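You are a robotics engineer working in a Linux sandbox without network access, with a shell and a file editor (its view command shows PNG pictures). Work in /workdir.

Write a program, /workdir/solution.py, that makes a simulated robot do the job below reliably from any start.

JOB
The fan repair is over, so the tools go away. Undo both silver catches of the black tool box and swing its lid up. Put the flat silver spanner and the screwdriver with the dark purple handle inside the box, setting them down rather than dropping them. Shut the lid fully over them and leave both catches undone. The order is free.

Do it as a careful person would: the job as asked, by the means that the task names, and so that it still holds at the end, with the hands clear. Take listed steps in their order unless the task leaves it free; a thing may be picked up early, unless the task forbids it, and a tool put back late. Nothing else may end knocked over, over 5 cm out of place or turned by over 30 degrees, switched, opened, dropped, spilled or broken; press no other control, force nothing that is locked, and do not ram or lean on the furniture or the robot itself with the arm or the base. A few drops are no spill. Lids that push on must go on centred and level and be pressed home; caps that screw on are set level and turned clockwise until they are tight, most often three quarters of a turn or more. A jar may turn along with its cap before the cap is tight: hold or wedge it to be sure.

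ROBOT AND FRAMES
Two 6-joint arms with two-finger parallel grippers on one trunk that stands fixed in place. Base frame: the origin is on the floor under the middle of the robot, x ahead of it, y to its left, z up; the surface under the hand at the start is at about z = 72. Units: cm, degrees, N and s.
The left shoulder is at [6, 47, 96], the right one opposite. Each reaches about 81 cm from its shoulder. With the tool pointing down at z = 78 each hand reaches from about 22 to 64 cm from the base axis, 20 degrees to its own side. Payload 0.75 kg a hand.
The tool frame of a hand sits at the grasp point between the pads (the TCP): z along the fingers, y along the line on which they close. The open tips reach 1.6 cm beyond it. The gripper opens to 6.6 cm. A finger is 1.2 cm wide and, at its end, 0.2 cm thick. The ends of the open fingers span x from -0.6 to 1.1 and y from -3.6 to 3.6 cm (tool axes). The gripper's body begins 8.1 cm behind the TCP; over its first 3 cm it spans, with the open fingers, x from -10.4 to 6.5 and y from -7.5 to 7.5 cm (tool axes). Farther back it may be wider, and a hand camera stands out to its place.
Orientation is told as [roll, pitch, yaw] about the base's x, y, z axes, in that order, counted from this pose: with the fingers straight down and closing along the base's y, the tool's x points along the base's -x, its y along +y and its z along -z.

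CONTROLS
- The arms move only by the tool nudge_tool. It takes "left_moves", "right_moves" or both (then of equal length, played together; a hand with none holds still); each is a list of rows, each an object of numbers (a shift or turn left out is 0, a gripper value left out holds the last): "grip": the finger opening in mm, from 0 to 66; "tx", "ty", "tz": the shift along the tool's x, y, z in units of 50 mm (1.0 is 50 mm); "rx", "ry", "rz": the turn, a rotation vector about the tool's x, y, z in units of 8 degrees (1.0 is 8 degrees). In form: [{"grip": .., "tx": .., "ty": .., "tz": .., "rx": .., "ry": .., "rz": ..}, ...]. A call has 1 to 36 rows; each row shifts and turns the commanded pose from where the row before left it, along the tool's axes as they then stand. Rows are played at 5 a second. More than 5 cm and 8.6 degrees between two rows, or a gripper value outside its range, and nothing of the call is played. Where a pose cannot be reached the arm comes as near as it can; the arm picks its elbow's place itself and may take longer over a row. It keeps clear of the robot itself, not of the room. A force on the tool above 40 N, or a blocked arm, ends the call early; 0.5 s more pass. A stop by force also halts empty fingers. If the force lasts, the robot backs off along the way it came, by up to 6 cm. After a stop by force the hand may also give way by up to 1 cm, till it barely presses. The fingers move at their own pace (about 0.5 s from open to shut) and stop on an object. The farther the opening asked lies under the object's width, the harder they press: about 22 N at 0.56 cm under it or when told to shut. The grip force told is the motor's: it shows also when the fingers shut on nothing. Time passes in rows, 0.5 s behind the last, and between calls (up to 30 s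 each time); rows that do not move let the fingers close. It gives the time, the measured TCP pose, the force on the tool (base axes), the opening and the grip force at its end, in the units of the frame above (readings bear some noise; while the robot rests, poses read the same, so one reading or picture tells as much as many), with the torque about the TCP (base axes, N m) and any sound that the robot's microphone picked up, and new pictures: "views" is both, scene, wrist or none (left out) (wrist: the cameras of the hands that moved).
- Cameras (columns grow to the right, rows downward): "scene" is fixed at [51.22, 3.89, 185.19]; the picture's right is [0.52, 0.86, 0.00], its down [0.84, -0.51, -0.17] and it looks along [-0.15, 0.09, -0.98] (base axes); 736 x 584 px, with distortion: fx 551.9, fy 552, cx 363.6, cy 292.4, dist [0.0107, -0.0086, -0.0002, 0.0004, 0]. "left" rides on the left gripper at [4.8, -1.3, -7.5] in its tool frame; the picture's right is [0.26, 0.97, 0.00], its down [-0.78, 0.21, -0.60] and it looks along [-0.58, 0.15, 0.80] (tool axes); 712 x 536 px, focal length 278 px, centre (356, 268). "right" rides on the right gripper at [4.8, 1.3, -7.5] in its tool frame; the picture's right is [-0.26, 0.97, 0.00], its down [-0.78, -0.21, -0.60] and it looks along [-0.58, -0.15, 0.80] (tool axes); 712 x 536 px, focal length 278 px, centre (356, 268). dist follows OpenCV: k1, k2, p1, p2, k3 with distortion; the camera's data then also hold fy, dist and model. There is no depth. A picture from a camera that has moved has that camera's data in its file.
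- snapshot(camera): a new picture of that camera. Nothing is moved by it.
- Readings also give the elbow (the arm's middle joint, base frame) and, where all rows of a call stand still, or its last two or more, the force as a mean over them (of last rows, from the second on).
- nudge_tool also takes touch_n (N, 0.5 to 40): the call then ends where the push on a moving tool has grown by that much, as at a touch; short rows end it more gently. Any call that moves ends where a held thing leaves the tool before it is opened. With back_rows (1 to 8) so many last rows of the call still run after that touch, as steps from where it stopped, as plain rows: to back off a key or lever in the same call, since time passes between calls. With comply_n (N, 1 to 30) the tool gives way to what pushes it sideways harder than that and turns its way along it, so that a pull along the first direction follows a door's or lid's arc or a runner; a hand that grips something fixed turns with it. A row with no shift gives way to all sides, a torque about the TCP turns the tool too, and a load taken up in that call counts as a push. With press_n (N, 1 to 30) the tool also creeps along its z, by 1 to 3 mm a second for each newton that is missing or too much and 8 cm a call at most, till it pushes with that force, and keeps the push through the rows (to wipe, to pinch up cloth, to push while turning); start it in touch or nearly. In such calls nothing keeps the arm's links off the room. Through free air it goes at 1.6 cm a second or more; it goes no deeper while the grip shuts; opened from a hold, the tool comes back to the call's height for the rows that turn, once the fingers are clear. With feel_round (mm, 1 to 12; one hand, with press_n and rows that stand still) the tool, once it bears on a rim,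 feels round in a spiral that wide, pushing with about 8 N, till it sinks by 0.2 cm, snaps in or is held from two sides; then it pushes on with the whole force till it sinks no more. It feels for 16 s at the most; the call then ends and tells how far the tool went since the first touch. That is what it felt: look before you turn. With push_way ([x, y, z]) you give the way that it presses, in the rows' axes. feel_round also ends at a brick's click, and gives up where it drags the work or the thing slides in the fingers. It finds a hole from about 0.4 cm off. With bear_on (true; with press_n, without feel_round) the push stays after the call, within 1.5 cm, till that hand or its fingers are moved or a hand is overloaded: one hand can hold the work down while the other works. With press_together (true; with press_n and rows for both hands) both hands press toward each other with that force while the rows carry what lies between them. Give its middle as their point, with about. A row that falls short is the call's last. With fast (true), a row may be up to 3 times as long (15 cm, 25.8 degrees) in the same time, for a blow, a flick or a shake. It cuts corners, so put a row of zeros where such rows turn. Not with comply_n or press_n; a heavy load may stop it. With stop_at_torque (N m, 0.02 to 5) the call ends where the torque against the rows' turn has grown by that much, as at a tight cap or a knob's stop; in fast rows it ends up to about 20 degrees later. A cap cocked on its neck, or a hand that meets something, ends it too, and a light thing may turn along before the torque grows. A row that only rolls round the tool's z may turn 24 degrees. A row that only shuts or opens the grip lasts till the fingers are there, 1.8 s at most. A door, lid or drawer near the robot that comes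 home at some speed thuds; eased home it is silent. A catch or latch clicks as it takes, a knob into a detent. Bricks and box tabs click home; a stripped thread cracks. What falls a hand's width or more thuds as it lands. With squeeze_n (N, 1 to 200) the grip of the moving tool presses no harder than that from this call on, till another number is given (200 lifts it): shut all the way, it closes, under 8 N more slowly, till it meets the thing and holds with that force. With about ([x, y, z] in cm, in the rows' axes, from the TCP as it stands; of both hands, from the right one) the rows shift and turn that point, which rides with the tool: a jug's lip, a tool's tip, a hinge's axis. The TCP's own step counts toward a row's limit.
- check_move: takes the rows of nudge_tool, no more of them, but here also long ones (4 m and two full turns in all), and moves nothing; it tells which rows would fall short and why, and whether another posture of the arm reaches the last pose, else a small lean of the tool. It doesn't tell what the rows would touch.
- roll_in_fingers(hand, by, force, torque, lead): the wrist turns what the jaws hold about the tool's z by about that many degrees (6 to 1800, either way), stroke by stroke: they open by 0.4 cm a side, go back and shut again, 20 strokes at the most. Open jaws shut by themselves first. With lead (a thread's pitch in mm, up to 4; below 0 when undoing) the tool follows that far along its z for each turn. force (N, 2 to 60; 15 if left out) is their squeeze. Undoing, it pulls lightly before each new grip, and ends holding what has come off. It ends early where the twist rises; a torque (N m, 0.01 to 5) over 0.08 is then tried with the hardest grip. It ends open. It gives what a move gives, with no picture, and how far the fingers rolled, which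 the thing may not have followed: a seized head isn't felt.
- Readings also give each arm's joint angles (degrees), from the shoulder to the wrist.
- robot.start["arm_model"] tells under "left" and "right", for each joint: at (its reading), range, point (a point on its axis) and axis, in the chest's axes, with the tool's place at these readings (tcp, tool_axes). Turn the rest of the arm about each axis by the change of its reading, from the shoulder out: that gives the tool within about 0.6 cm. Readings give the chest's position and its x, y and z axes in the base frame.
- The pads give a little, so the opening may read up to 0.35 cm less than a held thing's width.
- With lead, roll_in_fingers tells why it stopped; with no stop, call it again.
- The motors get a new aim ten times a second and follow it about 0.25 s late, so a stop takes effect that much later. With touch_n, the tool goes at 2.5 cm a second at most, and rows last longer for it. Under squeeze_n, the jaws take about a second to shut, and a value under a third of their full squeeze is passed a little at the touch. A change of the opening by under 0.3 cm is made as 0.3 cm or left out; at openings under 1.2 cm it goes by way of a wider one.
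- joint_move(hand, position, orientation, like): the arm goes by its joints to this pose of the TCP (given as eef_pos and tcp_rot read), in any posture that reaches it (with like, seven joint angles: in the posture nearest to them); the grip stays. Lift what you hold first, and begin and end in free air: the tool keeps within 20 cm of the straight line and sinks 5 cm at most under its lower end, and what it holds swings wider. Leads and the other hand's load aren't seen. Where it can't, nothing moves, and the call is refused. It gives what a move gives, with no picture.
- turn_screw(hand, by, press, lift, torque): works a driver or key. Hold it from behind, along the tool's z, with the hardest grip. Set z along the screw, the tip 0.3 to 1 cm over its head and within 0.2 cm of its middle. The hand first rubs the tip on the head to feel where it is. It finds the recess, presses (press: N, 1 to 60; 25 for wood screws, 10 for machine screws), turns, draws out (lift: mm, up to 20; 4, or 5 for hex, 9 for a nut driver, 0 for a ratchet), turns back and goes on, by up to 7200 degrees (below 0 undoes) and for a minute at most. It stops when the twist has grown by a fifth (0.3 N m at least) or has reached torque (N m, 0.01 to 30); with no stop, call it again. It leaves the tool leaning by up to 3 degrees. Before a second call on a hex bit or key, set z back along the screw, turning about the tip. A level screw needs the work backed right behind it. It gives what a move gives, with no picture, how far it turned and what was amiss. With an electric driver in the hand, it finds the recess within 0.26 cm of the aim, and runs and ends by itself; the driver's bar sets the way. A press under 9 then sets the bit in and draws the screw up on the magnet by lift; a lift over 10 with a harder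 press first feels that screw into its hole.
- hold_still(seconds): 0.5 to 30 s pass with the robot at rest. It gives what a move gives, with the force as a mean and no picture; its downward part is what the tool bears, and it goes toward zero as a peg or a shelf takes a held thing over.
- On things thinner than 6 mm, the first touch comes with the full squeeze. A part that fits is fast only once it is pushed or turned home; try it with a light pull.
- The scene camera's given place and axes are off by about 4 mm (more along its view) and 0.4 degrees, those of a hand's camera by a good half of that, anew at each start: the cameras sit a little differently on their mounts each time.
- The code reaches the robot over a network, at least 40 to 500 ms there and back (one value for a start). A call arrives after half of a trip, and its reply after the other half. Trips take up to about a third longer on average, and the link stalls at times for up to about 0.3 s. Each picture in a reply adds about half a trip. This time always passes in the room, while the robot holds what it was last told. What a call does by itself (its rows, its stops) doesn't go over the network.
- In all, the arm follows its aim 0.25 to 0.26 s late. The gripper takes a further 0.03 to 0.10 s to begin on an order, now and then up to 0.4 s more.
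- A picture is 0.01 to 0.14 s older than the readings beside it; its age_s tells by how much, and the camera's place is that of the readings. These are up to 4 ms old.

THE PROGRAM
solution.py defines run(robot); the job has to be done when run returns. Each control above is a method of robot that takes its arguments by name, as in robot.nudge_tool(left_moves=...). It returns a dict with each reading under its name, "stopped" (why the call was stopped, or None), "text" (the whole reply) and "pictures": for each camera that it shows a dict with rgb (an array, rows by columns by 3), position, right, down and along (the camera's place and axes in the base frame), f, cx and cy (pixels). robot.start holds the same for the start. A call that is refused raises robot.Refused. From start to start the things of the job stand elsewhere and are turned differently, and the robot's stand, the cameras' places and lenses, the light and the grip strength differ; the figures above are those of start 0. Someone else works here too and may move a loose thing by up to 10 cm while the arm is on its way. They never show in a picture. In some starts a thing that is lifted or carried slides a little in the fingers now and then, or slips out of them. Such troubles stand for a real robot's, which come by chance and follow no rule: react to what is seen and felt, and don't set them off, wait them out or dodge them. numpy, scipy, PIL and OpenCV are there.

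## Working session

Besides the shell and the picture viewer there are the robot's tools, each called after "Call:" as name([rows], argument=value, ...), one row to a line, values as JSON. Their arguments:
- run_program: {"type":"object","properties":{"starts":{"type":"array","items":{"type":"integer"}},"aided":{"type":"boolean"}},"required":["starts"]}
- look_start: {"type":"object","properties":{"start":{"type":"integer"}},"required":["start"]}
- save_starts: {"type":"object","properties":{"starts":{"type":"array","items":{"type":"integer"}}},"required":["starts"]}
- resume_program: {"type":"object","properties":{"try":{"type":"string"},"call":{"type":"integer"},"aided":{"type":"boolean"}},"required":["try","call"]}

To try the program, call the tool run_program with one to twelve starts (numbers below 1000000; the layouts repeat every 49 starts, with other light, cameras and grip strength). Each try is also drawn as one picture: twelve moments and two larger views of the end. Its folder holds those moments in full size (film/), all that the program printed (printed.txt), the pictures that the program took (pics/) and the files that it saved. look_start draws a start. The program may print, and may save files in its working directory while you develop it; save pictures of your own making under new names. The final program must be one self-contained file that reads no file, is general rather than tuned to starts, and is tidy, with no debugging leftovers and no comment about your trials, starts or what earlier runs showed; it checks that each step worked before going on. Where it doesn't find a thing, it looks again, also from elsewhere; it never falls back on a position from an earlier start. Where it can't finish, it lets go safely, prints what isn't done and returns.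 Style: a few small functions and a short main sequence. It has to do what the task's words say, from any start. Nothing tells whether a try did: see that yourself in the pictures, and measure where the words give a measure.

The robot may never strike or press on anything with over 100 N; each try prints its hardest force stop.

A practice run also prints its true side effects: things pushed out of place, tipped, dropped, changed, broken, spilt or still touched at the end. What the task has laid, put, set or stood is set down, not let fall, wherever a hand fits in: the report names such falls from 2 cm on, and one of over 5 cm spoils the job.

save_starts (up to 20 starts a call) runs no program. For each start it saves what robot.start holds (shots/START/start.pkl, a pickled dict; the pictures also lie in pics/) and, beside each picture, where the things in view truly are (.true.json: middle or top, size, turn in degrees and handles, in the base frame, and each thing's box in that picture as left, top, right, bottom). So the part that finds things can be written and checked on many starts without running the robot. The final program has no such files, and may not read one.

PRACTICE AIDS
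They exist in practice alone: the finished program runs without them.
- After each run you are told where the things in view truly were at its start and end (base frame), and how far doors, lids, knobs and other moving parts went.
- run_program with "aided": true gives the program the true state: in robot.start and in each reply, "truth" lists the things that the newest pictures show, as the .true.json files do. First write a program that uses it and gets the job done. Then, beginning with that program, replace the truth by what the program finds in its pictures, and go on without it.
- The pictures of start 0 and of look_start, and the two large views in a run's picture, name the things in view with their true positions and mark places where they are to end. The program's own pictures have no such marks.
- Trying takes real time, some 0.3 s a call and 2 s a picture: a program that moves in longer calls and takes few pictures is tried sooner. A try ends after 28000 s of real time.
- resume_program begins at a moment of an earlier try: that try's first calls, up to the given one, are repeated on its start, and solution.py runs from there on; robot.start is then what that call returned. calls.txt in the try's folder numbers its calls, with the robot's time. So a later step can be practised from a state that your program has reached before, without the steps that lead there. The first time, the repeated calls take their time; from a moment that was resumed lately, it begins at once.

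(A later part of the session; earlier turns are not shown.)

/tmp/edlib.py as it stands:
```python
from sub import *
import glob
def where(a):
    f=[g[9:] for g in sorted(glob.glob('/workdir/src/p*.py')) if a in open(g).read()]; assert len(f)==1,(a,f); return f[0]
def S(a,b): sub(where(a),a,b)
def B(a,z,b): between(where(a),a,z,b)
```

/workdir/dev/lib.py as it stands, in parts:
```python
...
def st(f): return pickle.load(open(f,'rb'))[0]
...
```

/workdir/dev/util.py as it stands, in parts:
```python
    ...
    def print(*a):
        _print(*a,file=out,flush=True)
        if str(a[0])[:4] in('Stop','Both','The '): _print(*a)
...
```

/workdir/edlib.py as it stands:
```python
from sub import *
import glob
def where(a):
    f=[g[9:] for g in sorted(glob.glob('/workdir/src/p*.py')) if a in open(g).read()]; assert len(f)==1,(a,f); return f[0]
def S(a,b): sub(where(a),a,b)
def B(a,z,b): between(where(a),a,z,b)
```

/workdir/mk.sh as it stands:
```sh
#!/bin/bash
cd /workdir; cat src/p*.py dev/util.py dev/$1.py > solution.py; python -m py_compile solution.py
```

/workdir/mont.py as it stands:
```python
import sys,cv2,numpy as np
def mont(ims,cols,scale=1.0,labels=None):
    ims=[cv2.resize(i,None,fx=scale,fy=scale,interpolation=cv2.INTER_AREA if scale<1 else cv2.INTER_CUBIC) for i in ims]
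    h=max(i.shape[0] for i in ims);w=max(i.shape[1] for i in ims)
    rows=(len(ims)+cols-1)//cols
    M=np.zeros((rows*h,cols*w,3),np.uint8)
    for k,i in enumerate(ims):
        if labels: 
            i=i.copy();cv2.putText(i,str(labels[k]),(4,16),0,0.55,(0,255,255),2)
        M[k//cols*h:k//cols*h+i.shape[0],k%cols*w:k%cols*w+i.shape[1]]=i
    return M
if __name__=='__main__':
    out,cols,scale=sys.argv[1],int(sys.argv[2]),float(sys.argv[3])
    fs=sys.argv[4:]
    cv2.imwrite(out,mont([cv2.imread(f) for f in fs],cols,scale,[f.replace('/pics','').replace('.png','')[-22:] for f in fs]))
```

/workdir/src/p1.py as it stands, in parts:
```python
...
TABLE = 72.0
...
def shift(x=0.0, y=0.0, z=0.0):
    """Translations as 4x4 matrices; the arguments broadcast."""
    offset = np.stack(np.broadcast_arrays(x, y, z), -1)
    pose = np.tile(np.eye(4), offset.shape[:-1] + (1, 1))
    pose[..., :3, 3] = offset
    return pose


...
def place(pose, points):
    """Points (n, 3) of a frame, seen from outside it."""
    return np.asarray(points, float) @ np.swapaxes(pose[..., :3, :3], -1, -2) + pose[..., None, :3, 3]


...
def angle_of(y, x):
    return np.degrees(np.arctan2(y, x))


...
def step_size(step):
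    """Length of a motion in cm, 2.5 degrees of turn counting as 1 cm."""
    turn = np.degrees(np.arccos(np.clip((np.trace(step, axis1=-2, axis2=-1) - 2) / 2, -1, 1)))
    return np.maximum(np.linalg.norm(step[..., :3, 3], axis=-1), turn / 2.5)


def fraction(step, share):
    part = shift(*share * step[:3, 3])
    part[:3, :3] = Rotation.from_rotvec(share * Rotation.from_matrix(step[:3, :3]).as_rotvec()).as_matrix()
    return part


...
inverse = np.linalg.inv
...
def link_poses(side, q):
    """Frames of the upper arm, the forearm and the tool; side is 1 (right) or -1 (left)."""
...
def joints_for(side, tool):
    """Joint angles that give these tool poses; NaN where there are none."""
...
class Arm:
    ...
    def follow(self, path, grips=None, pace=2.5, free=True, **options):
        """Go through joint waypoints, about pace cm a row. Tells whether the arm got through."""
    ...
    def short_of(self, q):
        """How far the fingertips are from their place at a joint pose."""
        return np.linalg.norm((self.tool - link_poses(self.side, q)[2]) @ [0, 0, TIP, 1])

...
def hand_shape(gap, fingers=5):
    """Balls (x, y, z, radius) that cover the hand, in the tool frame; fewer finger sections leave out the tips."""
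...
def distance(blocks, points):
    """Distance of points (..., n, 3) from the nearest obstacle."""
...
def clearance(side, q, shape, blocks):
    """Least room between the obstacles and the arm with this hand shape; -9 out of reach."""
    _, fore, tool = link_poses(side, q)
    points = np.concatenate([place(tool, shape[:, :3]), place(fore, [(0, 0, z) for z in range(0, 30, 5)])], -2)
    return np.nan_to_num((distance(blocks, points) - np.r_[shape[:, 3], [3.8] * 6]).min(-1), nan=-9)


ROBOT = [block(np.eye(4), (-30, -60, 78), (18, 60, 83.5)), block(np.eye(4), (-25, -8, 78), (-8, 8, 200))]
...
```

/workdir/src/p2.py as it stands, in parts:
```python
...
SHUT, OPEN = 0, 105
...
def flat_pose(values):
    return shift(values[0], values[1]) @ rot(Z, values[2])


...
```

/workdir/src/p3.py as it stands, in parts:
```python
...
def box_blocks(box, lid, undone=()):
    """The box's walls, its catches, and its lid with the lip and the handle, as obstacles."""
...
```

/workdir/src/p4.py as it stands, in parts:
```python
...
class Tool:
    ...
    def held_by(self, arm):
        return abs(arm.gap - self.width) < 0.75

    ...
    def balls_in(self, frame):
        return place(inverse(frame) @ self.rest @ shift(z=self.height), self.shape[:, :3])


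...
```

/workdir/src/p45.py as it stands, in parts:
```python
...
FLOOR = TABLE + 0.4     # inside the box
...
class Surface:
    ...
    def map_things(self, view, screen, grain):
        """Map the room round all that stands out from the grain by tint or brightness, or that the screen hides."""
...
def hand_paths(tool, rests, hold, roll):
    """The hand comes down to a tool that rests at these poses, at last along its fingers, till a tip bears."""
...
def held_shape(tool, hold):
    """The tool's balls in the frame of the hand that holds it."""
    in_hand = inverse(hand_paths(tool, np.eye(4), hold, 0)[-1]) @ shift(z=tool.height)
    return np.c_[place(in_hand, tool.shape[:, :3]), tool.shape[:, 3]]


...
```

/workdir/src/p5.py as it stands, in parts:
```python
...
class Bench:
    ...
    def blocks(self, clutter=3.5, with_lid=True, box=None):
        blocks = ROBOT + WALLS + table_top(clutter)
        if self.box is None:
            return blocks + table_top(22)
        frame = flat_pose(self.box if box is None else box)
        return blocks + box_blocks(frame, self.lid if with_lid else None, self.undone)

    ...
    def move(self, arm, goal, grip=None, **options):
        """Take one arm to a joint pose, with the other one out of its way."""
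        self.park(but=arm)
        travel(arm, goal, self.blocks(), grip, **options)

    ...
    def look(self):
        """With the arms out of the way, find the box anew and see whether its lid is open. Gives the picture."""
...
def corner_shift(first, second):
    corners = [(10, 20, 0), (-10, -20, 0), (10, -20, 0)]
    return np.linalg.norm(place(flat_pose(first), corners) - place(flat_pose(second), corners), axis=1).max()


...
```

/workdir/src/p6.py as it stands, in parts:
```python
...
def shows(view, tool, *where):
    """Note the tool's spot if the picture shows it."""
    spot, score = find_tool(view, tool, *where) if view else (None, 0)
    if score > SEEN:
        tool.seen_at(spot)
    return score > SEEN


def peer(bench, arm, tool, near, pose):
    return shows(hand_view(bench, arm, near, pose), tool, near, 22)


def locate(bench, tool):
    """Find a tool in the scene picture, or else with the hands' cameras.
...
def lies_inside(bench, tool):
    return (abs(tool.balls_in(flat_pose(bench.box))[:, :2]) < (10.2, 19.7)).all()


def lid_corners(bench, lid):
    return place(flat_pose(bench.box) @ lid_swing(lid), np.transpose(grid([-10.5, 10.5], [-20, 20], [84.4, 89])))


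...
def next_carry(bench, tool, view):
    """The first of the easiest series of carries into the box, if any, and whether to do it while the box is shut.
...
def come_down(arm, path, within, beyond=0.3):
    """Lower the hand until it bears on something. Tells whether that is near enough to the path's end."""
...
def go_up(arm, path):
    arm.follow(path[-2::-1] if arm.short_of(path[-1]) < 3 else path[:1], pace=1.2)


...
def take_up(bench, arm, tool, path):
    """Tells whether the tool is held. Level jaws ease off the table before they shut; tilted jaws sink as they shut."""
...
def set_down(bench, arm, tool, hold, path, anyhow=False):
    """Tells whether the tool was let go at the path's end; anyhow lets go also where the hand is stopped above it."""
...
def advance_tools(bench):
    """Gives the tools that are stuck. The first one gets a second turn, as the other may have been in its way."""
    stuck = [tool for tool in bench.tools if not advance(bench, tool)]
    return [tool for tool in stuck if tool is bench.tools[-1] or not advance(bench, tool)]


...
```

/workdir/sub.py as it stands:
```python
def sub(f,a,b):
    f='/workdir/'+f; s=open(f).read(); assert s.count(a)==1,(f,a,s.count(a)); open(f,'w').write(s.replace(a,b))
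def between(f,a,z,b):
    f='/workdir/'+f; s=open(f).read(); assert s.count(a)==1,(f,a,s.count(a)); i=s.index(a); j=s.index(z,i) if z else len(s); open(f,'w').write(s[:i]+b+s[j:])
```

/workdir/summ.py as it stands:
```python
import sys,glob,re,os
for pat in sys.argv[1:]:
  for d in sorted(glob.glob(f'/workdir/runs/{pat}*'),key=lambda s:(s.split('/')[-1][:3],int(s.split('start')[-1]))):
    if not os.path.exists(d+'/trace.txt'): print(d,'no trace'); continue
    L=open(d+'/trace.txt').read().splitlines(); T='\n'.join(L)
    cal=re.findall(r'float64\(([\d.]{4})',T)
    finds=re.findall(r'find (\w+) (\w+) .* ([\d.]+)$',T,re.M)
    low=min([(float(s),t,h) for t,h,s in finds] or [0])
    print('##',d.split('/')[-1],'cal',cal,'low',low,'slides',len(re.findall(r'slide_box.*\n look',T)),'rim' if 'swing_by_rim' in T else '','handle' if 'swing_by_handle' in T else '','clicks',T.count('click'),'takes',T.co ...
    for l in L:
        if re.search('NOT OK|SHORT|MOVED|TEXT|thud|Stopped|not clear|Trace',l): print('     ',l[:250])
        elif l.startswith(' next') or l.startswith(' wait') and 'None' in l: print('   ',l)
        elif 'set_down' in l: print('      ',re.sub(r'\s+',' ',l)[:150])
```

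```bash
cd /workdir && python summ.py 048 | cut -c1-220 | head -70
```

```text
## 048_start98 cal ['0.68'] low (0.69, 'scr', 'None') slides 0 rim  clicks 2 takes 14 sets 5
     next scr l [0 0] 10 -> [32. 20. 72.] -160 0 11s
        set_down l 193.8 err [ 0.3 -0.5 0.1] gap 4.42 ner [35.7, 32.0, 72.4] -126.0 t1 ver [33.0, 18.2, 73.3] -161.0 t30 
     next spa l [-10   0] 0 -> [ 28. -10.  72.] -59 0 16s
        set_down l 378.4 err [ 0.2 -0.2 -0.2] gap 3.36 ner [28.0, -11.2, 72.4] -60.0 t1 ver [32.9, 18.3, 73.3] -161.0 t30 
     next spa r [-10   0] 0 -> [49.  -9.7 72.4] 60 -10 5s
     next spa r [40  0] 9 -> [45.9 -6.7 72.4] -89 0 8s
      TEXT ['right_force: [-1.9, -3.1, 0.4]', 'right_grip_force: 0.0', 'stopped in row 8 (right hand): the force on the tool passed its limit at 40 N (the readings are from after the stop); the commanded pose is now the 
         come_down r 454.6 err [0.4 0.3 1. ] gap 3.32 ner [23.5, -20.1, 72.4] -60.0 t1 ver [32.9, 18.3, 73.3] -161.0 t30  NOT OK stopped in row 8 (right hand): the force on the tool passed its limit at 40 N (the readings
     next spa r [40  0] 6 -> [46.3 -6.3 72.4] -89 0 8s
      TEXT ['right_force: [1.9, 0.2, -4.7]', 'right_grip_force: 0.0', 'stopped in row 6 (right hand): the force on the tool passed its limit at 40 N (the readings are from after the stop); the commanded pose is now the m
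         come_down r 491.6 err [0.5 0.1 2.3] gap 3.32 ner [23.9, -19.9, 72.4] -61.0 t1 ver [32.9, 18.3, 73.3] -161.0 t30  NOT OK stopped in row 6 (right hand): the force on the tool passed its limit at 40 N (the readings
     next spa r [40  0] 3 -> [46.7 -5.9 72.4] -90 0 8s
      TEXT ['right_force: [4.9, 0.8, -2.0]', 'right_grip_force: 0.1', 'stopped in row 8 (right hand): the force on the tool passed its limit at 40 N (the readings are from after the stop); the commanded pose is now the m
         come_down r 526.9 err [0.8 0.6 1.7] gap 3.34 ner [23.9, -19.9, 72.4] -61.0 t1 ver [32.9, 18.3, 73.3] -161.0 t30  NOT OK stopped in row 8 (right hand): the force on the tool passed its limit at 40 N (the readings
     next spa r [ 40 180] 0 -> [50.4 -6.8 72.4] -121 0 7s
      TEXT ['right_force: [4.8, 3.8, -11.2]', 'right_grip_force: 0.0', 'stopped in row 6 (right hand): the force on the tool passed its limit at 40 N (the readings are from after the stop); the commanded pose is now the 
         come_down r 563.9 err [0.3 0.4 2.1] gap 3.34 ner [23.9, -19.9, 72.4] -61.0 t1 ver [32.9, 18.3, 73.3] -161.0 t30  NOT OK stopped in row 6 (right hand): the force on the tool passed its limit at 40 N (the readings
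     next spa r [ 30 180] 3 -> [50.9 -6.3 72.4] -122 0 9s
      TEXT ['right_force: [-3.0, -2.9, 3.2]', 'right_grip_force: 0.1', 'stopped in row 9 (right hand): the force on the tool passed its limit at 40 N (the readings are from after the stop); the commanded pose is now the 
         come_down r 602.6 err [0.1 0.1 0.7] gap 3.32 ner [23.9, -19.9, 72.4] -61.0 t1 ver [32.9, 18.3, 73.3] -161.0 t30  NOT OK stopped in row 9 (right hand): the force on the tool passed its limit at 40 N (the readings
        set_down r 622.9 err [0.3 0.4 0.4] gap 3.28 ner [50.8, -6.6, 72.8] -121.0 t1 ver [32.9, 18.3, 73.3] -161.0 t30 
     next scr l [0 0] 10 -> [28. -8. 72.] -80 0 11s
        set_down l 685.0 err [ 0.2 -0.2 0. ] gap 4.38 ner [50.8, -6.6, 72.8] -121.0 t1 ver [27.6, -9.1, 73.3] -81.0 t30 
     next scr r [ 10 180] 0 -> [ 49.8 -12.2  72.4] -107 10 5s
        set_down r 739.6 err [0.4 0.2 0.1] gap 4.36 ner [50.6, -6.1, 72.8] -123.0 t1 ver [49.5, -12.6, 73.6] -113.0 t47 
## 048_start103 cal ['0.66'] low (0.62, 'scr', 'None') slides 0 rim  clicks 2 takes 9 sets 3
     next spa l [-10   0] 0 -> [54.9  0.4 72.4] -99 30 8s
     next spa l [10  0] 0 -> [40. 22. 72.] 80 0 10s
        set_down l 324.6 err [ 0.2 -0.1 0.1] gap 3.29 ner [40.7, 22.1, 72.4] 80.0 t1 ver [30.0, 9.3, 73.5] -103.0 t0 
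     next spa l [-20   0] 0 -> [55.1 -2.5 72.4] -99 30 9s
        set_down l 380.4 err [ 0.5 -0. 0.5] gap 3.2 ner [56.1, -4.0, 72.8] -101.0 t1 ver [30.0, 9.3, 73.5] -103.0 t0 
     next scr r [ 30 180] 10 -> [53.7 -8.7 72.4] -114 10 10s
        set_down r 443.1 err [0.1 0.2 0.1] gap 4.44 ner [56.1, -4.0, 72.8] -101.0 t1 ver [53.3, -9.2, 74.1] -115.0 t32 
## 048_start108 cal ['0.74'] low (0.7, 'spa', 'None') slides 0 rim  clicks 2 takes 8 sets 4
     next scr l [  0 180] 20 -> [30. 12. 72.] 100 0 15s
        set_down l 176.1 err [ 0.2 -0.2 0. ] gap 4.37 ner [32.4, 26.3, 72.4] -5.0 t1 ver [30.2, 12.0, 73.3] 100.0 t30 
     next spa l [10  0] 0 -> [ 28. -10.  72.] 80 0 12s
        set_down l 338.7 err [-0.4 -0. -0. ] gap 3.22 ner [27.8, -10.1, 72.4] 80.0 t1 ver [30.2, 12.0, 73.3] 100.0 t30 
     next spa r [0 0] 0 -> [ 53.4 -15.7  72.4] 57 -20 12s
        set_down r 393.6 err [ 0.4 -0. 0.2] gap 3.29 ner [53.9, -15.1, 72.8] 58.0 t1 ver [30.2, 12.0, 73.3] 100.0 t30 
     next scr r [-10   0] -10 -> [ 52.2 -20.2  72.4] -92 10 4s
        set_down r 451.5 err [0.3 0. 0.2] gap 4.43 ner [54.3, -15.2, 72.8] 60.0 t1 ver [52.6, -19.4, 74.2] -95.0 t5 
## 048_start110 cal ['0.55'] low (0.18, 'spa', 'r') slides 4  handle clicks 2 takes 8 sets 2
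     next scr l [  0 180] -15 -> [46. 26. 72.] -140 0 7s
        set_down l 177.1 err [ 0. -0.1 0. ] gap 4.35 ner [25.7, 26.4, 72.4] -95.0 t1 ver [45.7, 25.7, 73.3] -140.0 t30 
     next spa l [-10   0] 3 -> [43.6 -0.2 72.4] -60 0 6s
      TEXT ['left_force: [1.4, -0.4, 1.4]', 'left_grip_force: 17.0', 'stopped in row 13 (left hand): the held thing left the tool; the commanded pose is now the measured one'] [ 49.   4. 125.  -6.  60. 136.]
         go_up l 450.9 err [-0.1 -0.1  0. ] gap 0.0 l 100.0 r 100.0 lid 105.0 box [44.6, -5.0, 78.1] 104.0 t0 heard: thud NOT OK stopped in row 13 (left hand): the held thing left the tool; the commanded pose is now the 
     next spa l [-10   0] 3 -> [43.7 -0.2 72.4] -60 0 6s
      TEXT ['left_force: [-3.5, 3.5, -0.2]', 'left_grip_force: 18.8', 'stopped in row 8 (left hand): the held thing left the tool; the commanded pose is now the measured one'] [ 51.  58.  52.   2.  60. -11.]
         come_down l 489.9 err [-0.2  0.   0.4] gap 0.0 ner [45.0, 0.6, 73.2] 114.0 t155 ver [45.7, 25.7, 73.3] -140.0 t30  NOT OK stopped in row 8 (left hand): the held thing left the tool; the commanded pose is now the
     next scr l [20  0] 0 -> [41.3  0.8 72.4] 104 10 7s
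        set_down l 595.0 err [-0.2 -0.3 0.1] gap 4.35 ner [45.0, 0.6, 73.2] 114.0 t155 ver [40.6, 0.3, 73.7] 103.0 t30 
## 048_start112 cal ['0.52'] low (0.46, 'scr', 'None') slides 0 rim  clicks 2 takes 6 sets 3
     next scr l [0 0] 35 -> [48. 32. 72.] 100 0 11s
        set_down l 174.7 err [ 0. -0. -0.] gap 4.38 ner [32.4, 37.3, 72.4] -89.0 t1 ver [47.9, 31.1, 73.3] 100.0 t90 
     next spa l [-20   0] 0 -> [47.4 -3.3 72.4] -30 -10 8s
        set_down l 342.1 err [ 0.3 -0.2 0.4] gap 3.3 ner [47.6, -3.8, 72.8] 150.0 t1 ver [47.9, 31.1, 73.3] 100.0 t90 
     next scr l [-10   0] 0 -> [50.3 -7.9 72.4] -105 30 8s
        set_down l 401.0 err [ 0.4 -0.2 0.4] gap 4.42 ner [47.6, -3.8, 72.8] 150.0 t1 ver [50.0, -8.1, 74.3] -106.0 t75 
## 048_start115 cal ['0.50'] low (0.54, 'scr', 'None') slides 0 rim  clicks 2 takes 6 sets 3
     next spa l [-10 180] 0 -> [34. -4. 72.] -100 0 5s
        set_down l 275.9 err [ 0.1 -0.3 0.1] gap 3.3 ner [34.0, -4.4, 72.4] 80.0 t1 ver [39.0, -6.5, 73.5] -113.0 t0 
     next spa r [ 10 180] 0 -> [ 56.3 -14.   72.4] -73 10 6s
        set_down r 326.7 err [0.4 0.1 0.2] gap 3.24 ner [56.8, -14.2, 72.8] 106.0 t1 ver [39.0, -6.5, 73.5] -113.0 t0 
     next scr r [ 10 180] 25 -> [56.  -3.5 72.4] 151 -30 9s
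        set_down r 387.5 err [0.1 0.2 0.3] gap 4.38 ner [56.8, -14.2, 72.8] 106.0 t1 ver [56.1, -2.8, 73.7] 151.0 t30 
## 048_start116 cal ['0.79'] low (0.56, 'scr', 'None') slides 0 rim  clicks 2 takes 8 sets 3
     next spa l [  0 180] 0 -> [32. -6. 72.] 40 -10 15s
```

```bash
cd /workdir && ls runs/048_start117/pics | tr '\n' ' ' | cut -c1-1500; echo; grep -n "" runs/048_start117/calls.txt | sed -n 84,104p | cut -c1-110; ls runs/048_start98/pics | tail -60 | grep png | tr '\n' ' '; grep -n "" runs/048_start98/calls.txt | sed -n 128,140p | cut -c1-110
```

```text
000_left.json 000_left.png 000_right.json 000_right.png 000_scene.json 000_scene.png 004_scene.json 004_scene.png 005_left.json 005_left.png 006_left.json 006_left.png 008_left.json 008_left.png 010_left.json 010_left.png 011_left.json 011_left.png 013_left.json 013_left.png 015_left.json 015_left.png 016_left.json 016_left.png 018_left.json 018_left.png 020_left.json 020_left.png 024_right.json 024_right.png 025_right.json 025_right.png 027_right.json 027_right.png 028_right.json 028_right.png 030_right.json 030_right.png 031_right.json 031_right.png 033_right.json 033_right.png 034_right.json 034_right.png 038_right.json 038_right.png 040_right.json 040_right.png 043_scene.json 043_scene.png 044_scene.json 044_scene.png 045_scene.json 045_scene.png 046_scene.json 046_scene.png 047_scene.json 047_scene.png 048_scene.json 048_scene.png 051_scene.json 051_scene.png 057_scene.json 057_scene.png 059_scene.json 059_scene.png 066_scene.json 066_scene.png 067_scene.json 067_scene.png 068_scene.json 068_scene.png 069_scene.json 069_scene.png 070_left.json 070_left.png 088_left.json 088_left.png 091_scene.json 091_scene.png 092_scene.json 092_scene.png 093_scene.json 093_scene.png 095_scene.json 095_scene.png 105_scene.json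 105_scene.png 106_scene.json 106_scene.png 107_left.json 107_left.png 120_scene.json 120_scene.png 121_left.json 121_left.png 122_left.json 122_left.png 124_scene.json 124_scene.png 125_right.json 125_right.png 128_scene.json 128_scene.png 129_right.json 129_right

84:84 311.4 s nudge_tool
85:85 313.6 s nudge_tool
86:86 314.9 s nudge_tool
87:87 316.1 s nudge_tool
88:88 319.3 s nudge_tool
89:89 324.9 s nudge_tool
90:90 326.2 s nudge_tool
91:91 327.6 s nudge_tool
92:92 334.7 s nudge_tool
93:93 334.8 s snapshot
94:94 339.5 s nudge_tool
95:95 343.8 s nudge_tool
96:96 349.9 s nudge_tool
97:97 350.0 s snapshot
98:98 370.8 s nudge_tool
99:99 375.6 s nudge_tool
100:100 375.7 s snapshot
101:101 380.9 s nudge_tool
102:102 385.1 s nudge_tool
103:103 392.6 s nudge_tool
104:104 393.8 s nudge_tool
110_scene.png 111_left.png 129_left.png 133_scene.png 134_scene.png 135_right.png 147_scene.png 148_right.png 159_scene.png 160_right.png 168_scene.png 169_right.png 179_scene.png 180_right.png 190_scene.png 191_right.png 208_right.png 210_scene.png 211_scene.png 212_left.png 227_left.png 229_scene.png 230_scene.png 231_right.png 246_right.png 248_scene.png 249_scene.png 251_scene.png 259_scene.png 260_scene.png 128:128 468.3 s nudge_tool
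129:129 468.7 s snapshot
130:130 483.1 s nudge_tool
131:131 485.4 s nudge_tool
132:132 488.1 s nudge_tool
133:133 489.6 s nudge_tool
134:134 491.6 s nudge_tool
135:135 495.1 s nudge_tool
136:136 500.4 s nudge_tool
137:137 500.7 s snapshot
138:138 514.8 s nudge_tool
139:139 517.1 s nudge_tool
140:140 520.0 s nudge_tool
```

```bash
cd /workdir && python - <<'EOF'
import cv2,numpy as np
f=['048_start117/pics/120_scene','048_start117/pics/122_left','048_start117/pics/125_right','048_start98/pics/159_scene','048_start98/pics/160_right']
import glob
f.append(sorted(glob.glob('runs/048_start117/pics/13*_right.png'))[-1][5:-4])
print(f)
ims=[cv2.resize(cv2.imread('runs/'+n+'.png'),(560,430)) for n in f]
cv2.imwrite('v/a.png',np.vstack([np.hstack(ims[:3]),np.hstack([ims[5],ims[3],ims[4]])]))
EOF
grep -n "TEXT" runs/048_start98/trace.txt | cut -c200-330; sed -n '/== open the lid/,$p' runs/048_start98/trace.txt | grep -v TEXT | cut -c1-130 | sed -n 8,26p
```

```text
['048_start117/pics/120_scene', '048_start117/pics/122_left', '048_start117/pics/125_right', '048_start98/pics/159_scene', '048_start98/pics/160_right', '048_start117/pics/136_right']
d pose is now the measured one'] [ 31.  31. 138.  94.  40.  -2.]
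 pose is now the measured one'] [ 31.  29. 136.  84.  40.  10.]
 pose is now the measured one'] [ 31.  31. 133.  81.  41.  13.]
d pose is now the measured one'] [  32.   30.  131.   71.   43. -155.]
d pose is now the measured one'] [  38.   28.  134.   75.   30. -150.]
   come_down l 375.8 err [ 0.4 -0.4  0.3] gap 1.24 ner [27.9, -11.2, 72.4] -60.0 t1 ver [32.9, 18.3, 73.3] -161.0 t30  
   set_down l 378.4 err [ 0.2 -0.2 -0.2] gap 3.36 ner [28.0, -11.2, 72.4] -60.0 t1 ver [32.9, 18.3, 73.3] -161.0 t30  
 find spa l [ 28.2 -10.4 120. ] 1.15
 find spa None [ 28.3 -10.5 120. ] 0.69
 next spa r [-10   0] 0 -> [49.  -9.7 72.4] 60 -10 5s
 find spa r [ 28.4 -10.7 120. ] 0.86
   come_down r 417.1 err [0.3 0.3 0.2] gap 3.36 ner [23.5, -20.1, 72.4] -60.0 t1 ver [32.9, 18.3, 73.3] -161.0 t30  
   take_up r 418.6 err [0.2 0.4 0.2] gap 3.32 ner [23.5, -20.1, 72.4] -60.0 t1 ver [32.9, 18.3, 73.3] -161.0 t30  
   take_up r 421.5 err [ 0.2 -0.   0.1] gap 0.0 ner [23.5, -20.1, 72.4] -60.0 t1 ver [32.9, 18.3, 73.3] -161.0 t30  
 find spa None [ 25.  -21.4 297. ] 0.72
 next spa r [40  0] 9 -> [45.9 -6.7 72.4] -89 0 8s
 find spa r [ 24.2 -19.8 117. ] 1.38
   come_down r 454.6 err [0.4 0.3 1. ] gap 3.32 ner [23.5, -20.1, 72.4] -60.0 t1 ver [32.9, 18.3, 73.3] -161.0 t30  NOT OK stopped
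   take_up r 456.2 err [0.3 0.  0.2] gap 3.32 ner [23.5, -20.1, 72.4] -60.0 t1 ver [32.9, 18.3, 73.3] -161.0 t30  
   take_up r 459.2 err [0.3 0.1 0.2] gap 0.0 ner [23.9, -19.9, 72.4] -61.0 t1 ver [32.9, 18.3, 73.3] -161.0 t30  
 look [ 46.31  -9.29 180.48] 105 [0.45, 0.69]
 find spa None [ 25.4 -20.9 297. ] 0.75
 next spa r [40  0] 6 -> [46.3 -6.3 72.4] -89 0 8s
 find spa r [ 24.6 -19.4 117. ] 1.36
```

View /workdir/v/a.png

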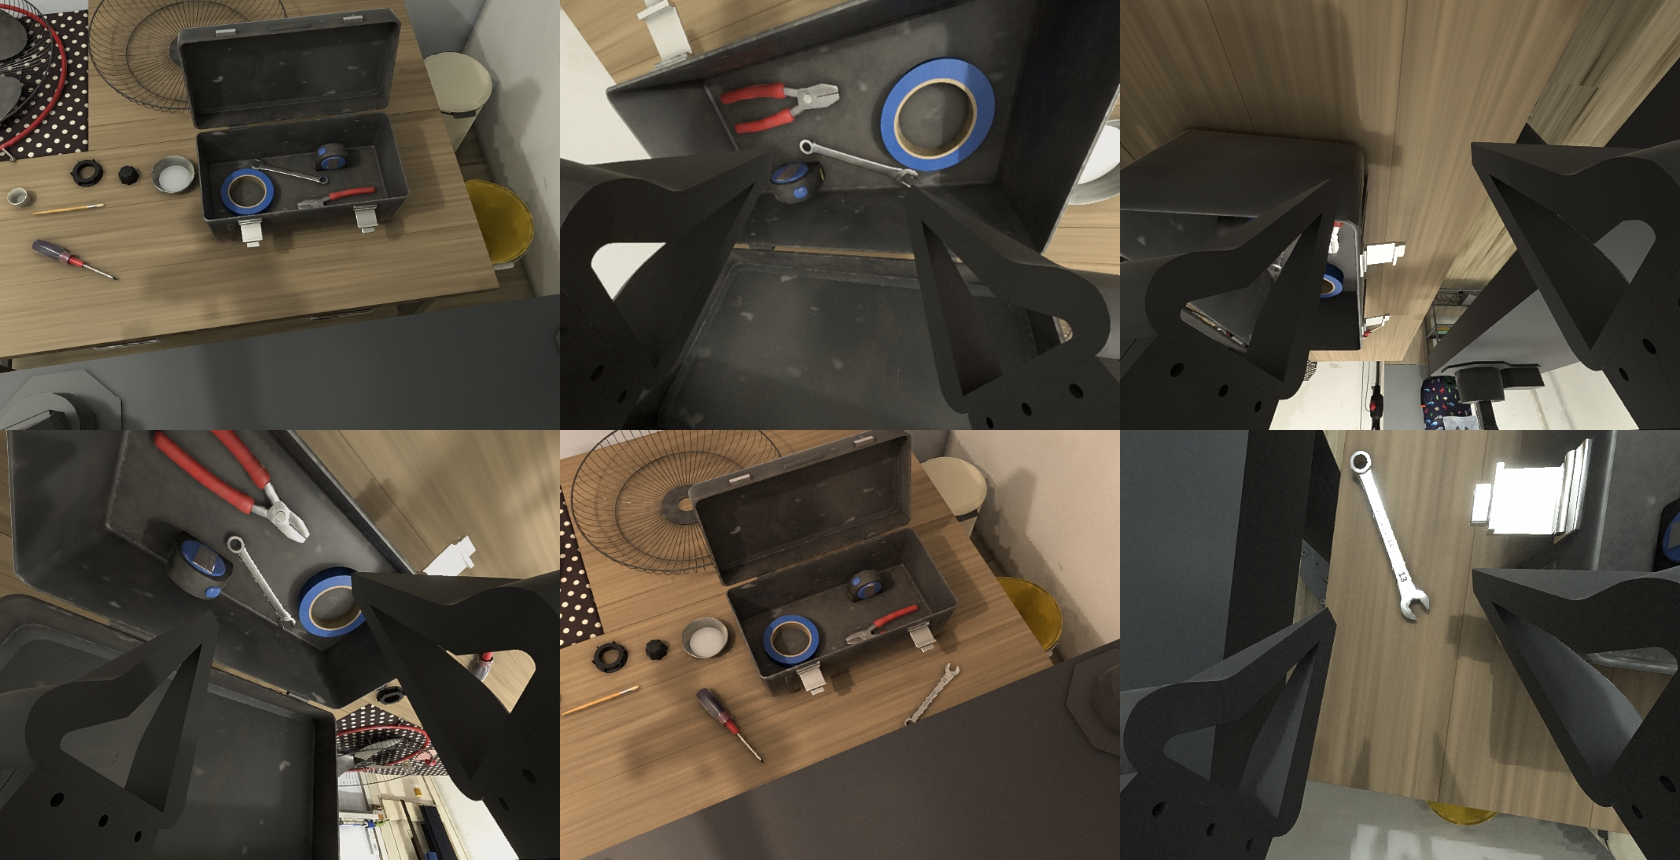

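```bash
cd /workdir && grep -n " look \|MOVED" runs/048_start98/trace.txt | cut -c1-130 | head -30; cat > /tmp/a.py <<'EOF'
exec(open('/workdir/dev/lib.py').read())
s=st('runs/048_start98/s4.pkl'); box=flat_pose(s['box']); print(s['box'])
H=hand_shape(3.3)
for q in ([31,31,138,94,40,-2],[31,29,136,84,40,10],[31,31,133,81,41,13],[32,30,131,71,43,-155],[38,28,134,75,30,-150]):
    _,fore,tool=link_poses(1,np.array(q,float)); P=np.r_[place(tool,H[:,:3]),place(fore,[(0,0,z) for z in range(0,31,5)])]; R=np.r_[H[:,3],[3.8]*7]
    out=[]
    for name,b in (('plat',ROBOT[:1]),('box',box_blocks(box,OPEN,(-1,1)))):
        d=distance(b,P)-R; i=d.argmin(); out.append((name,round(float(d[i]),1),int(i),P[i].round(1).tolist(),H[min(i,len(H)-1)].round(1).tolist()))
    print(tool[:3,3].round(1),out)
EOF
python /tmp/a.py
```

```text
36: look [ 45.99  -9.74 180.88] 105 [0.46, 0.68]
61: look [ 46.31  -9.29 180.48] 105 [0.45, 0.69]
67: look [ 46.73  -8.91 179.99] 105 [0.43, 0.68]
73: look [ 47.41  -8.27 178.93] 105 [0.45, 0.69]
79: look [ 47.88  -7.73 177.83] 105 [0.47, 0.68]
[ 45.99  -9.74 180.88]
[ 25.2 -20.5  74.4] [('plat', 1.4, 11, [21.2, -28.9, 81.1], [1.2, -5.9, -9.8, 1.8]), ('box', -0.6, 15, [31.3, -23.4, 83.7], [1.2, 5.9, -9.8, 1.8])]
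[ 25.3 -20.5  75.3] [('plat', 2.0, 11, [21.8, -28.7, 82.6], [1.2, -5.9, -9.8, 1.8]), ('box', -0.7, 19, [31.0, -23.7, 81.6], [-0.5, 4.4, -8.0, 1.2])]
[ 25.9 -19.9  74.8] [('plat', 2.9, 11, [22.7, -28.1, 82.1], [1.2, -5.9, -9.8, 1.8]), ('box', -1.3, 19, [31.8, -23.0, 81.0], [-0.5, 4.4, -8.0, 1.2])]
[ 25.  -19.9  75.4] [('plat', 2.8, 10, [22.6, -27.8, 83.4], [-1.2, 5.9, -9.8, 1.8]), ('box', -1.8, 11, [33.6, -23.1, 82.3], [1.2, -5.9, -9.8, 1.8])]
[ 24.9 -20.   73.9] [('plat', 1.1, 10, [20.9, -26.4, 82.7], [-1.2, 5.9, -9.8, 1.8]), ('box', -2.0, 11, [32.4, -22.9, 82.1], [1.2, -5.9, -9.8, 1.8])]
```

```bash
cd /workdir && for f in runs/04[2-8]_*/trace.txt; do grep -B1 -A1 "^TEXT.*left the tool" $f | grep -v "^TEXT\|^--" | cut -c1-105 | sed "s|^|${f:5:12} |" | grep "MOVED\|gap 0.0" ; done | cut -c1-120; ls -d runs/04[2-8]_* | wc -l; sed -n 1,200p dev/util.py | grep -n "def \|carry\|aim_at" 
```

```text
047_start51/    go_up r 490.8 err [ 0.1 -0.1 -6.6] gap 0.0 l 100.0 r 100.0 lid 105.0 box [47.9, -4.9, 78.1] -94.0 t0  
047_start51/    go_up r 525.0 err [ 0.1  0.  -6.5] gap 0.0 l 100.0 r 100.0 lid 105.0 box [47.9, -4.9, 78.1] -94.0 t0  
047_start75/    go_up l 589.5 err [ 0.1 -0.2 -5.9] gap 0.0 l 100.0 r 100.0 lid 105.0 box [50.7, -18.8, 78.1] 77.0 t0  
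048_start110    go_up l 450.9 err [-0.1 -0.1  0. ] gap 0.0 l 100.0 r 100.0 lid 105.0 box [44.6, -5.0, 78.1] 104.0 t0 h
048_start110    come_down l 489.9 err [-0.2  0.   0.4] gap 0.0 ner [45.0, 0.6, 73.2] 114.0 t155 ver [45.7, 25.7, 73.3]
048_start117 MOVED spanner [42.1 35.4 85. ] [55.6  1.8 72.8] travel 324.9
048_start117    travel l 324.9 err [0.3 0.5 0.7] gap 0.0 ner [55.6, 1.8, 72.8] 65.0 t179 ver [40.5, 48.1, 73.3] -122.0
048_start120    go_up r 326.8 err [ 0.  -0.2 -0.1] gap 0.0 l 100.0 r 100.0 lid 105.0 box [51.1, -6.7, 78.1] -88.0 t0 h
048_start120 MOVED spanner [27.3 11.9 85.6] [27.3 11.6 72.4] travel 380.2
048_start120    travel r 380.2 err [-21.9  18.6   5.1] gap 0.0 ner [27.3, 11.6, 72.4] -77.0 t1 ver [27.6, -4.2, 73.3] 
52
4:def truth(r): return {x['name']:x for x in r['truth']}
5:def true_box(th):
9:def save_state(b,name):
12:def load_state(robot,name):
18:def state(r):
21:def show(b,arm,tag,goal=None):
25:def short(r):
29:def tools_state(r):
33:def logview(tag,b,v): 
36:def trace():
39:    def print(*a):
43:    global find_tool, next_carry, hand_view, calibrate
45:    def calibrate(arms,views,*a):
47:    play=Arm.play; look=Bench.look; ft=find_tool; nc=next_carry; hv=hand_view
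48:    def p(self,points,free,**o):
61:    def l(self):
66:    def f(view,tool,*a):
68:    def n(b,tool,view):
71:    def h(b,*a):
73:    Arm.play=p; Bench.look=l; find_tool=f; next_carry=n; hand_view=h
74:    def wrap(i,name,step):
75:        def g(b):
79:def resume(robot,path):
```

```bash
cd /workdir && cp -r src src_048 && cat > /tmp/ed.py <<'EOF'
from edlib import *
S('''        self.grip, self.jams = 6.6, []      # jams: tool poses at which the hand met something unforeseen
''','''        self.grip, self.jams = 6.6, []      # jams: tool poses at which the hand met something unforeseen
        self.parted_at = None       # the tool pose after the last call that began with a thing in the hand
''')
S('''    @property
    def joints(self):''','''    @property
    def holding(self):
        return self.grip == 0 and self.gap > 0.5

    @property
    def joints(self):''')
S('''        self.grip = points[-1, 6]
        self.reply = self.robot.nudge_tool(**{self.hand + "_moves": rows + [{}] * 2}, **options)
''','''        held, self.grip = self.holding, points[-1, 6]
        self.reply = self.robot.nudge_tool(**{self.hand + "_moves": rows + [{}] * 2}, **options)
        self.parted_at = self.tool if held else self.parted_at
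''')
S('''    if arm.grip == 0 and arm.gap > 0.5:
        down''','''    if arm.holding:
        down''')
S('''        self.spot, self.stowed, self.misses = None, False, 0    # spot: where it was last seen, as x, y, heading
''','''        self.spot, self.level = None, TABLE     # where it was last seen, as x, y, heading, and the height under it
        self.stowed, self.misses = False, 0
''')
S('''        return abs(arm.gap - self.width) < 0.75''','''        return arm.holding and abs(arm.gap - self.width) < 0.75''')
S('''        return flat_pose(self.spot) @ shift(z=TABLE)''','''        return flat_pose(self.spot) @ shift(z=self.level)''')
S('''    return (abs(tool.balls_in(flat_pose(bench.box))[:, :2]) < (10.2, 19.7)).all()''',
'''    return bench.lid == OPEN and (abs(tool.balls_in(flat_pose(bench.box))[:, :2]) < (10.2, 19.7)).all()''')
S('''    def map_things(self, view, screen, grain):
        """Map the room round all that stands out from the grain by tint or brightness, or that the screen hides."""''',
'''    def map_things(self, view, screen, grain, known):
        """Map the room round what the screen hides and all that stands out from the grain, but for the known tools."""''')
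S('''        for tool in self.tools:
            cv2.polylines''','''        for tool in known:
            cv2.polylines''')
S('''lid_corners(bench, bench.lid), 0.14)''','''lid_corners(bench, bench.lid), 0.14, others)''')
S('''lid_corners(bench, OPEN), 0.5)''','''lid_corners(bench, OPEN), 0.5, bench.tools)''')
S('''    held = arm.grip == 0 and tool.held_by(arm)
    tool.misses = 0 if held else tool.misses + 1
    return held
''','''    tool.misses = 0 if tool.held_by(arm) else tool.misses + 1
    return tool.held_by(arm)
''')
B('def set_down(','def advance_tools(','''def set_down(bench, arm, tool, hold, path, anyhow=False):
    """Tells whether the tool was let go at the path's end; anyhow lets go also where the hand is stopped above it."""
    bench.move(arm, path[0], load=[held_shape(tool, hold)])
    down = tool.held_by(arm) and (come_down(arm, path, 2.2) or anyhow)
    if down:
        arm.follow([arm.joints], tool.opening, pace=0.3, free=False)
    down = down or not arm.holding and arm.short_of(path[-1]) < 3.2
    go_up(arm, path)
    return down


def aimed_path(bench, tool, sure, arm, hold, roll):
    """The hand's path to a tool, refined with its camera as far as is in reach.

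    Nothing if the camera does not show the tool at its spot, unless that is sure enough without."""
    def path_to(rest):
        return joints_for(arm.side, hand_paths(tool, rest, hold, roll))

    spot, planned = tool.spot, tool.rest
    if not peer(bench, arm, tool, spot, path_to(planned)[0]) or step_size(inverse(planned) @ tool.rest) > 2.5:
        tool.spot = spot
        if not sure:
            return None
    paths = (path_to(planned @ fraction(inverse(planned) @ tool.rest, share)) for share in np.linspace(1, 0, 6))
    return next(path for path in paths if not np.isnan(path).any())


def carry(bench, tool, source, arm, hold, rest, roll):
    """Take a tool up and set it down at rest; if that fails, it is taken back. Then look where the hand left it.

    Gives a new scene picture if the tool is seen there."""
    if not take_up(bench, arm, tool, source):
        return None
    try:
        laid = set_down(bench, arm, tool, hold, joints_for(arm.side, hand_paths(tool, rest, hold, roll)))
    finally:
        if tool.held_by(arm):
            set_down(bench, arm, tool, hold, source, anyhow=True)
    left = arm.parted_at @ inverse(hand_paths(tool, np.eye(4), hold, roll)[-1])
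    tool.spot = np.r_[left[:2, 3], angle_of(left[1, 0], left[0, 0])]
    seen, view = peer(bench, arm, tool, tool.spot, arm.joints), bench.look()
    if not seen:
        shows(view, tool)
    tool.stowed = laid and lies_inside(bench, tool)
    return view if seen else None


def advance(bench, tool):
    """Bring a tool into the open box; while that is shut, to a place from which it can go in. Tells whether it did.

    A tool that has slipped into the box is taken up again and laid on a free place."""
    before, view = None, None
    for _ in range(12):
        view = not tool.stowed and (view or locate(bench, tool))
        tool.level = FLOOR if lies_inside(bench, tool) else TABLE
        if not view or tool.level == FLOOR and tool.misses > 2:
            break
        step, early = next_carry(bench, tool, view)
        if not step:
            break
        if bench.lid == SHUT and not early:
            return True
        arm, hold, roll, *goal = step
        sure, before = before is not None and corner_shift(before, tool.spot) < 2, tool.spot
        source = aimed_path(bench, tool, sure, arm, hold, roll)
        if source is None:
            view = None
        elif clearance(arm.side, source, hand_shape(tool.opening), bench.blocks(-5)).min() > -0.2:    # or plan anew
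            view = carry(bench, tool, source, arm, hold, *goal)
    if not tool.stowed and lies_inside(bench, tool):
        print(f"Not done: the {tool.name} slipped into the box and could not be laid down anew.")
        tool.stowed = True
    return tool.stowed


''')
EOF
PYTHONPATH=/workdir python /tmp/ed.py; ./mk.sh e20; awk 'length>120' src/p*.py; sed -n 36,78p dev/util.py
```

```text
def trace():
    global print
    out=open('trace.txt','w')
    def print(*a):
        _print(*a,file=out,flush=True)
        if str(a[0])[:4] in('Stop','Both','The '): _print(*a)
    import sys,time
    global find_tool, next_carry, hand_view, calibrate
    cal=calibrate
    def calibrate(arms,views,*a):
        r=cal(arms,views,*a); print('cal',len(views),r,[x.errors[:6].round(1) for x in arms]); return r
    play=Arm.play; look=Bench.look; ft=find_tool; nc=next_carry; hv=hand_view
    def p(self,points,free,**o):
        h=len(self.heard); g=self.gap; ok=play(self,points,free,**o); r=self.reply; who=sys._getframe(2).f_code.co_name
        for k,v in (truth(r) if 'truth' in r else {}).items():
            if 'centre' in v and 'box ' not in k:
                c=np.array(v['centre']); held=k in('spanner','cross-head screwdriver') and (g<4.6 or self.gap<4.6) and np.linalg.norm(c-self.tool[:3,3])<12
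                if k in LAST and not held and np.linalg.norm(c-LAST[k])>(3 if k=='tool box' else 1.5): print('MOVED',k,LAST[k],c,who,r['t'])
                LAST[k]=c
        if 'out of reach' in r['text']: print('SHORT',who,r['t'],len(points),[l[60:170] for l in r['text'].splitlines() if 'out of reach' in l])
        if not ok: print('TEXT',[l for l in r['text'].splitlines() if 'row' in l or '_force' in l and l.startswith(self.hand)],self.joints.round())
        if not free or not ok or len(self.heard)>h or (who!='settle' and abs(points[:,6]).max()==0 and abs(g-self.gap)>0.3):
            e=(self.tool@PAD)[:3,3]-(link_poses(self.side,points[-1,:6])[2]@PAD)[:3,3]
            print('  ',who,self.hand[0],r['t'],'err',e.round(1),'gap',self.gap,tools_state(r) if who in('take_up','set_down','come_down','travel') else short(r),self.heard[h:],'' if ok else 'NOT OK %s'%r['stopped'])
        return ok
    def l(self):
        o=self.box,self.lid; v=look(self)
        if corner_shift(o[0],self.box)>0.4 or o[1]!=self.lid: print(' look',self.box,self.lid,[round(float(find_box(v,s,self.box,3,6)[1]),2) for s in(SHUT,OPEN)])
        if self.lid==OPEN: logview('look',self,v)
        return v
    def f(view,tool,*a):
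        s=ft(view,tool,*a); print(' find',tool.name[:3],view.arm and view.arm.hand[0],s[0] if s[0] is None else s[0].round(1),round(float(s[1]),2)); return s
    def n(b,tool,view):
        t=time.time(); r=nc(b,tool,view); s=r[0]
        print(' next' if r[1] or b.lid else ' wait',tool.name[:3],s and '%s %s %d -> %s %d %d'%(s[0].hand[0],s[1],s[2],s[3][:3,3].round(1),angle_of(s[3][1,0],s[3][0,0]),s[4]),'%.0fs'%(time.time()-t)); return r
    def h(b,*a):
        v=hv(b,*a); logview('hand',b,v); return v
    Arm.play=p; Bench.look=l; find_tool=f; next_carry=n; hand_view=h
    def wrap(i,name,step):
        def g(b):
            step(b); save_state(b,'s%d'%i); print('==',name,b.box)
        return name,g
    STEPS[:]=[wrap(i,*x) for i,x in enumerate(STEPS)]
```

```bash
cd /workdir && cat > /tmp/ed.py <<'EOF'
from edlib import *
S('shift(*near[:2], TABLE + tool.height), reach)','shift(*near[:2], tool.level + tool.height), reach)')
EOF
PYTHONPATH=/workdir python /tmp/ed.py; ./mk.sh e20
```

```text
(no output)
```

Call:
run_program(starts=[117,98], aided=true)

```text
start 117: the program ran to its end; ended at 401 s after 116 calls; force stops 0; side effects: none; picture: runs/049_start117/film.png
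truly, at the start (base frame, cm): left tool box catch middle [39.6, 11.2, 84.3], turned to 0.0 degrees (shut 0.0, open 100.0); right tool box catch middle [39.6, -11.2, 84.3], turned to 0.0 degrees (shut 0.0, open 100.0); tool box lid middle [50.8, 0.0, 88.7], turned to -0.0 degrees (shut 0.0, open 105.0); spanner middle [42.2, 35.3, 72.4], turned 97.0 degrees; tool box middle [50.9, 0.0, 78.1], turned -90.0 degrees; cross-head screwdriver middle [33.8, 6.3, 73.5], turned -71.0 degrees
truly, at the end (base frame, cm): left tool box catch middle [38.6, 12.4, 81.4], turned to 100.0 degrees (shut 0.0, open 100.0); right tool box catch middle [38.3, -10.0, 81.4], turned to 100.0 degrees (shut 0.0, open 100.0); tool box lid middle [50.9, 1.0, 88.7], turned to -0.0 degrees (shut 0.0, open 105.0); spanner middle [51.6, 0.6, 72.8], turned -30.0 degrees; tool box middle [51.0, 1.0, 78.1], turned -91.0 degrees; cross-head screwdriver middle [54.1, -3.6, 74.3], turned -107.0 degrees
truly, parts that move: left tool box catch turns from 0 (shut) to 100 (open) degrees: 0 at the start, 0 to 100 on the way, 100 at the end; right tool box catch turns from 0 (shut) to 100 (open) degrees: 0 at the start, 0 to 100 on the way, 100 at the end; tool box lid turns from 0 (shut) to 105 (open) degrees: -0 at the start, -0 to 105 on the way, -0 at the end; right table drawer slides from 0 (shut) to 300 (open) mm: 0 at the start, 0 to 0 on the way, 0 at the end; left table drawer slides from 0 (shut) to 300 (open) mm: 0 at the start, 0 to 0 on the way, 0 at the end; rim ring clip turns from 0 (shut) to 80 (open) degrees: 80 at the start, 80 to 80 on the way, 80 at the end
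Both tools are in the box, the lid is shut and the catches are undone.

start 98: the program ran to its end; ended at 640 s after 175 calls; force stops 0; side effects: none; picture: runs/049_start98/film.png
truly, at the start (base frame, cm): left tool box catch middle [34.6, 1.2, 84.3], turned to 0.0 degrees (shut 0.0, open 100.0); right tool box catch middle [34.6, -21.2, 84.3], turned to 0.0 degrees (shut 0.0, open 100.0); tool box lid middle [45.8, -10.0, 88.7], turned to -0.0 degrees (shut 0.0, open 105.0); spanner middle [35.7, 32.0, 72.4], turned -126.0 degrees; tool box middle [45.9, -10.0, 78.1], turned -90.0 degrees; cross-head screwdriver middle [27.9, -8.3, 73.5], turned -88.0 degrees
truly, at the end (base frame, cm): left tool box catch middle [32.4, 0.6, 81.4], turned to 100.0 degrees (shut 0.0, open 100.0); right tool box catch middle [32.9, -21.8, 81.4], turned to 100.0 degrees (shut 0.0, open 100.0); tool box lid middle [45.1, -10.3, 88.7], turned to -0.0 degrees (shut 0.0, open 105.0); spanner middle [48.7, -10.1, 72.8], turned 62.0 degrees; tool box middle [45.1, -10.3, 78.1], turned -89.0 degrees; cross-head screwdriver middle [48.0, -14.6, 74.3], turned -103.0 degrees
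truly, parts that move: left tool box catch turns from 0 (shut) to 100 (open) degrees: 0 at the start, 0 to 100 on the way, 100 at the end; right tool box catch turns from 0 (shut) to 100 (open) degrees: 0 at the start, 0 to 100 on the way, 100 at the end; tool box lid turns from 0 (shut) to 105 (open) degrees: -0 at the start, -0 to 105 on the way, -0 at the end; rim ring clip turns from 0 (shut) to 80 (open) degrees: 80 at the start, 80 to 80 on the way, 80 at the end
Both tools are in the box, the lid is shut and the catches are undone.
```

```bash
cd /workdir && sed -n 9,17p dev/util.py; sed -n 79,100p dev/util.py; grep -n "saved s4" runs/048_start117/trace.txt runs/048_start98/trace.txt;  sed -n 78,84p runs/048_start117/calls.txt; grep -c . runs/049_start98/trace.txt; grep "next\|MOVED" runs/049_start98/trace.txt | cut -c1-110
```

```text
def save_state(b,name):
    pickle.dump(({k:([(t.spot,t.stowed) for t in v] if k=='tools' else v) for k,v in vars(b).items() if k not in('robot','arms')},[{k:({kk:vv for kk,vv in v.items() if kk not in('pictures','truth')} if k=='reply' else v) for k,v in vars(a).items() if k!='robot'} for a in b.arms]),open(name+'.pkl','wb'))
    print('saved',name,'t',max(a.reply['t'] for a in b.arms))
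def load_state(robot,name):
    b=Bench(robot); d,A=pickle.load(open(name,'rb'))
    for t,s in zip(b.tools,d.pop('tools',[])): t.spot,t.stowed=s if isinstance(s,tuple) else (s,False)
    vars(b).update(d)
    for a,x in zip(b.arms,A): vars(a).update(x)
    return b
def resume(robot,path):
    global Bench
    b=load_state(robot,path); B=Bench; i=int(path[-5]); del STEPS[:i+1]; Bench=lambda robot:b; _run(robot)
_run=run
runs/048_start117/trace.txt:38:saved s4 t 290.2
runs/048_start98/trace.txt:37:saved s4 t 326.4
78 284.1 s nudge_tool
79 290.2 s nudge_tool
80 290.3 s snapshot
81 290.9 s snapshot
82 307.3 s nudge_tool
83 308.9 s nudge_tool
84 311.4 s nudge_tool
91
 next scr l [0 0] 10 -> [32. 20. 72.] -160 0 11s
 next spa l [-10   0] 0 -> [ 28. -10.  72.] -59 0 7s
 next spa r [-10   0] 0 -> [49.1 -9.6 72.4] 61 -10 5s
 next spa r [-10   0] 0 -> [49.  -9.6 72.4] 61 -10 5s
 next spa r [-10   0] 0 -> [49.1 -9.6 72.4] 61 -10 6s
 next scr l [  0 180] 0 -> [26. -2. 72.] 100 0 10s
 next scr r [  0 180] 0 -> [ 48.2 -14.1  72.4] -103 20 5s
```

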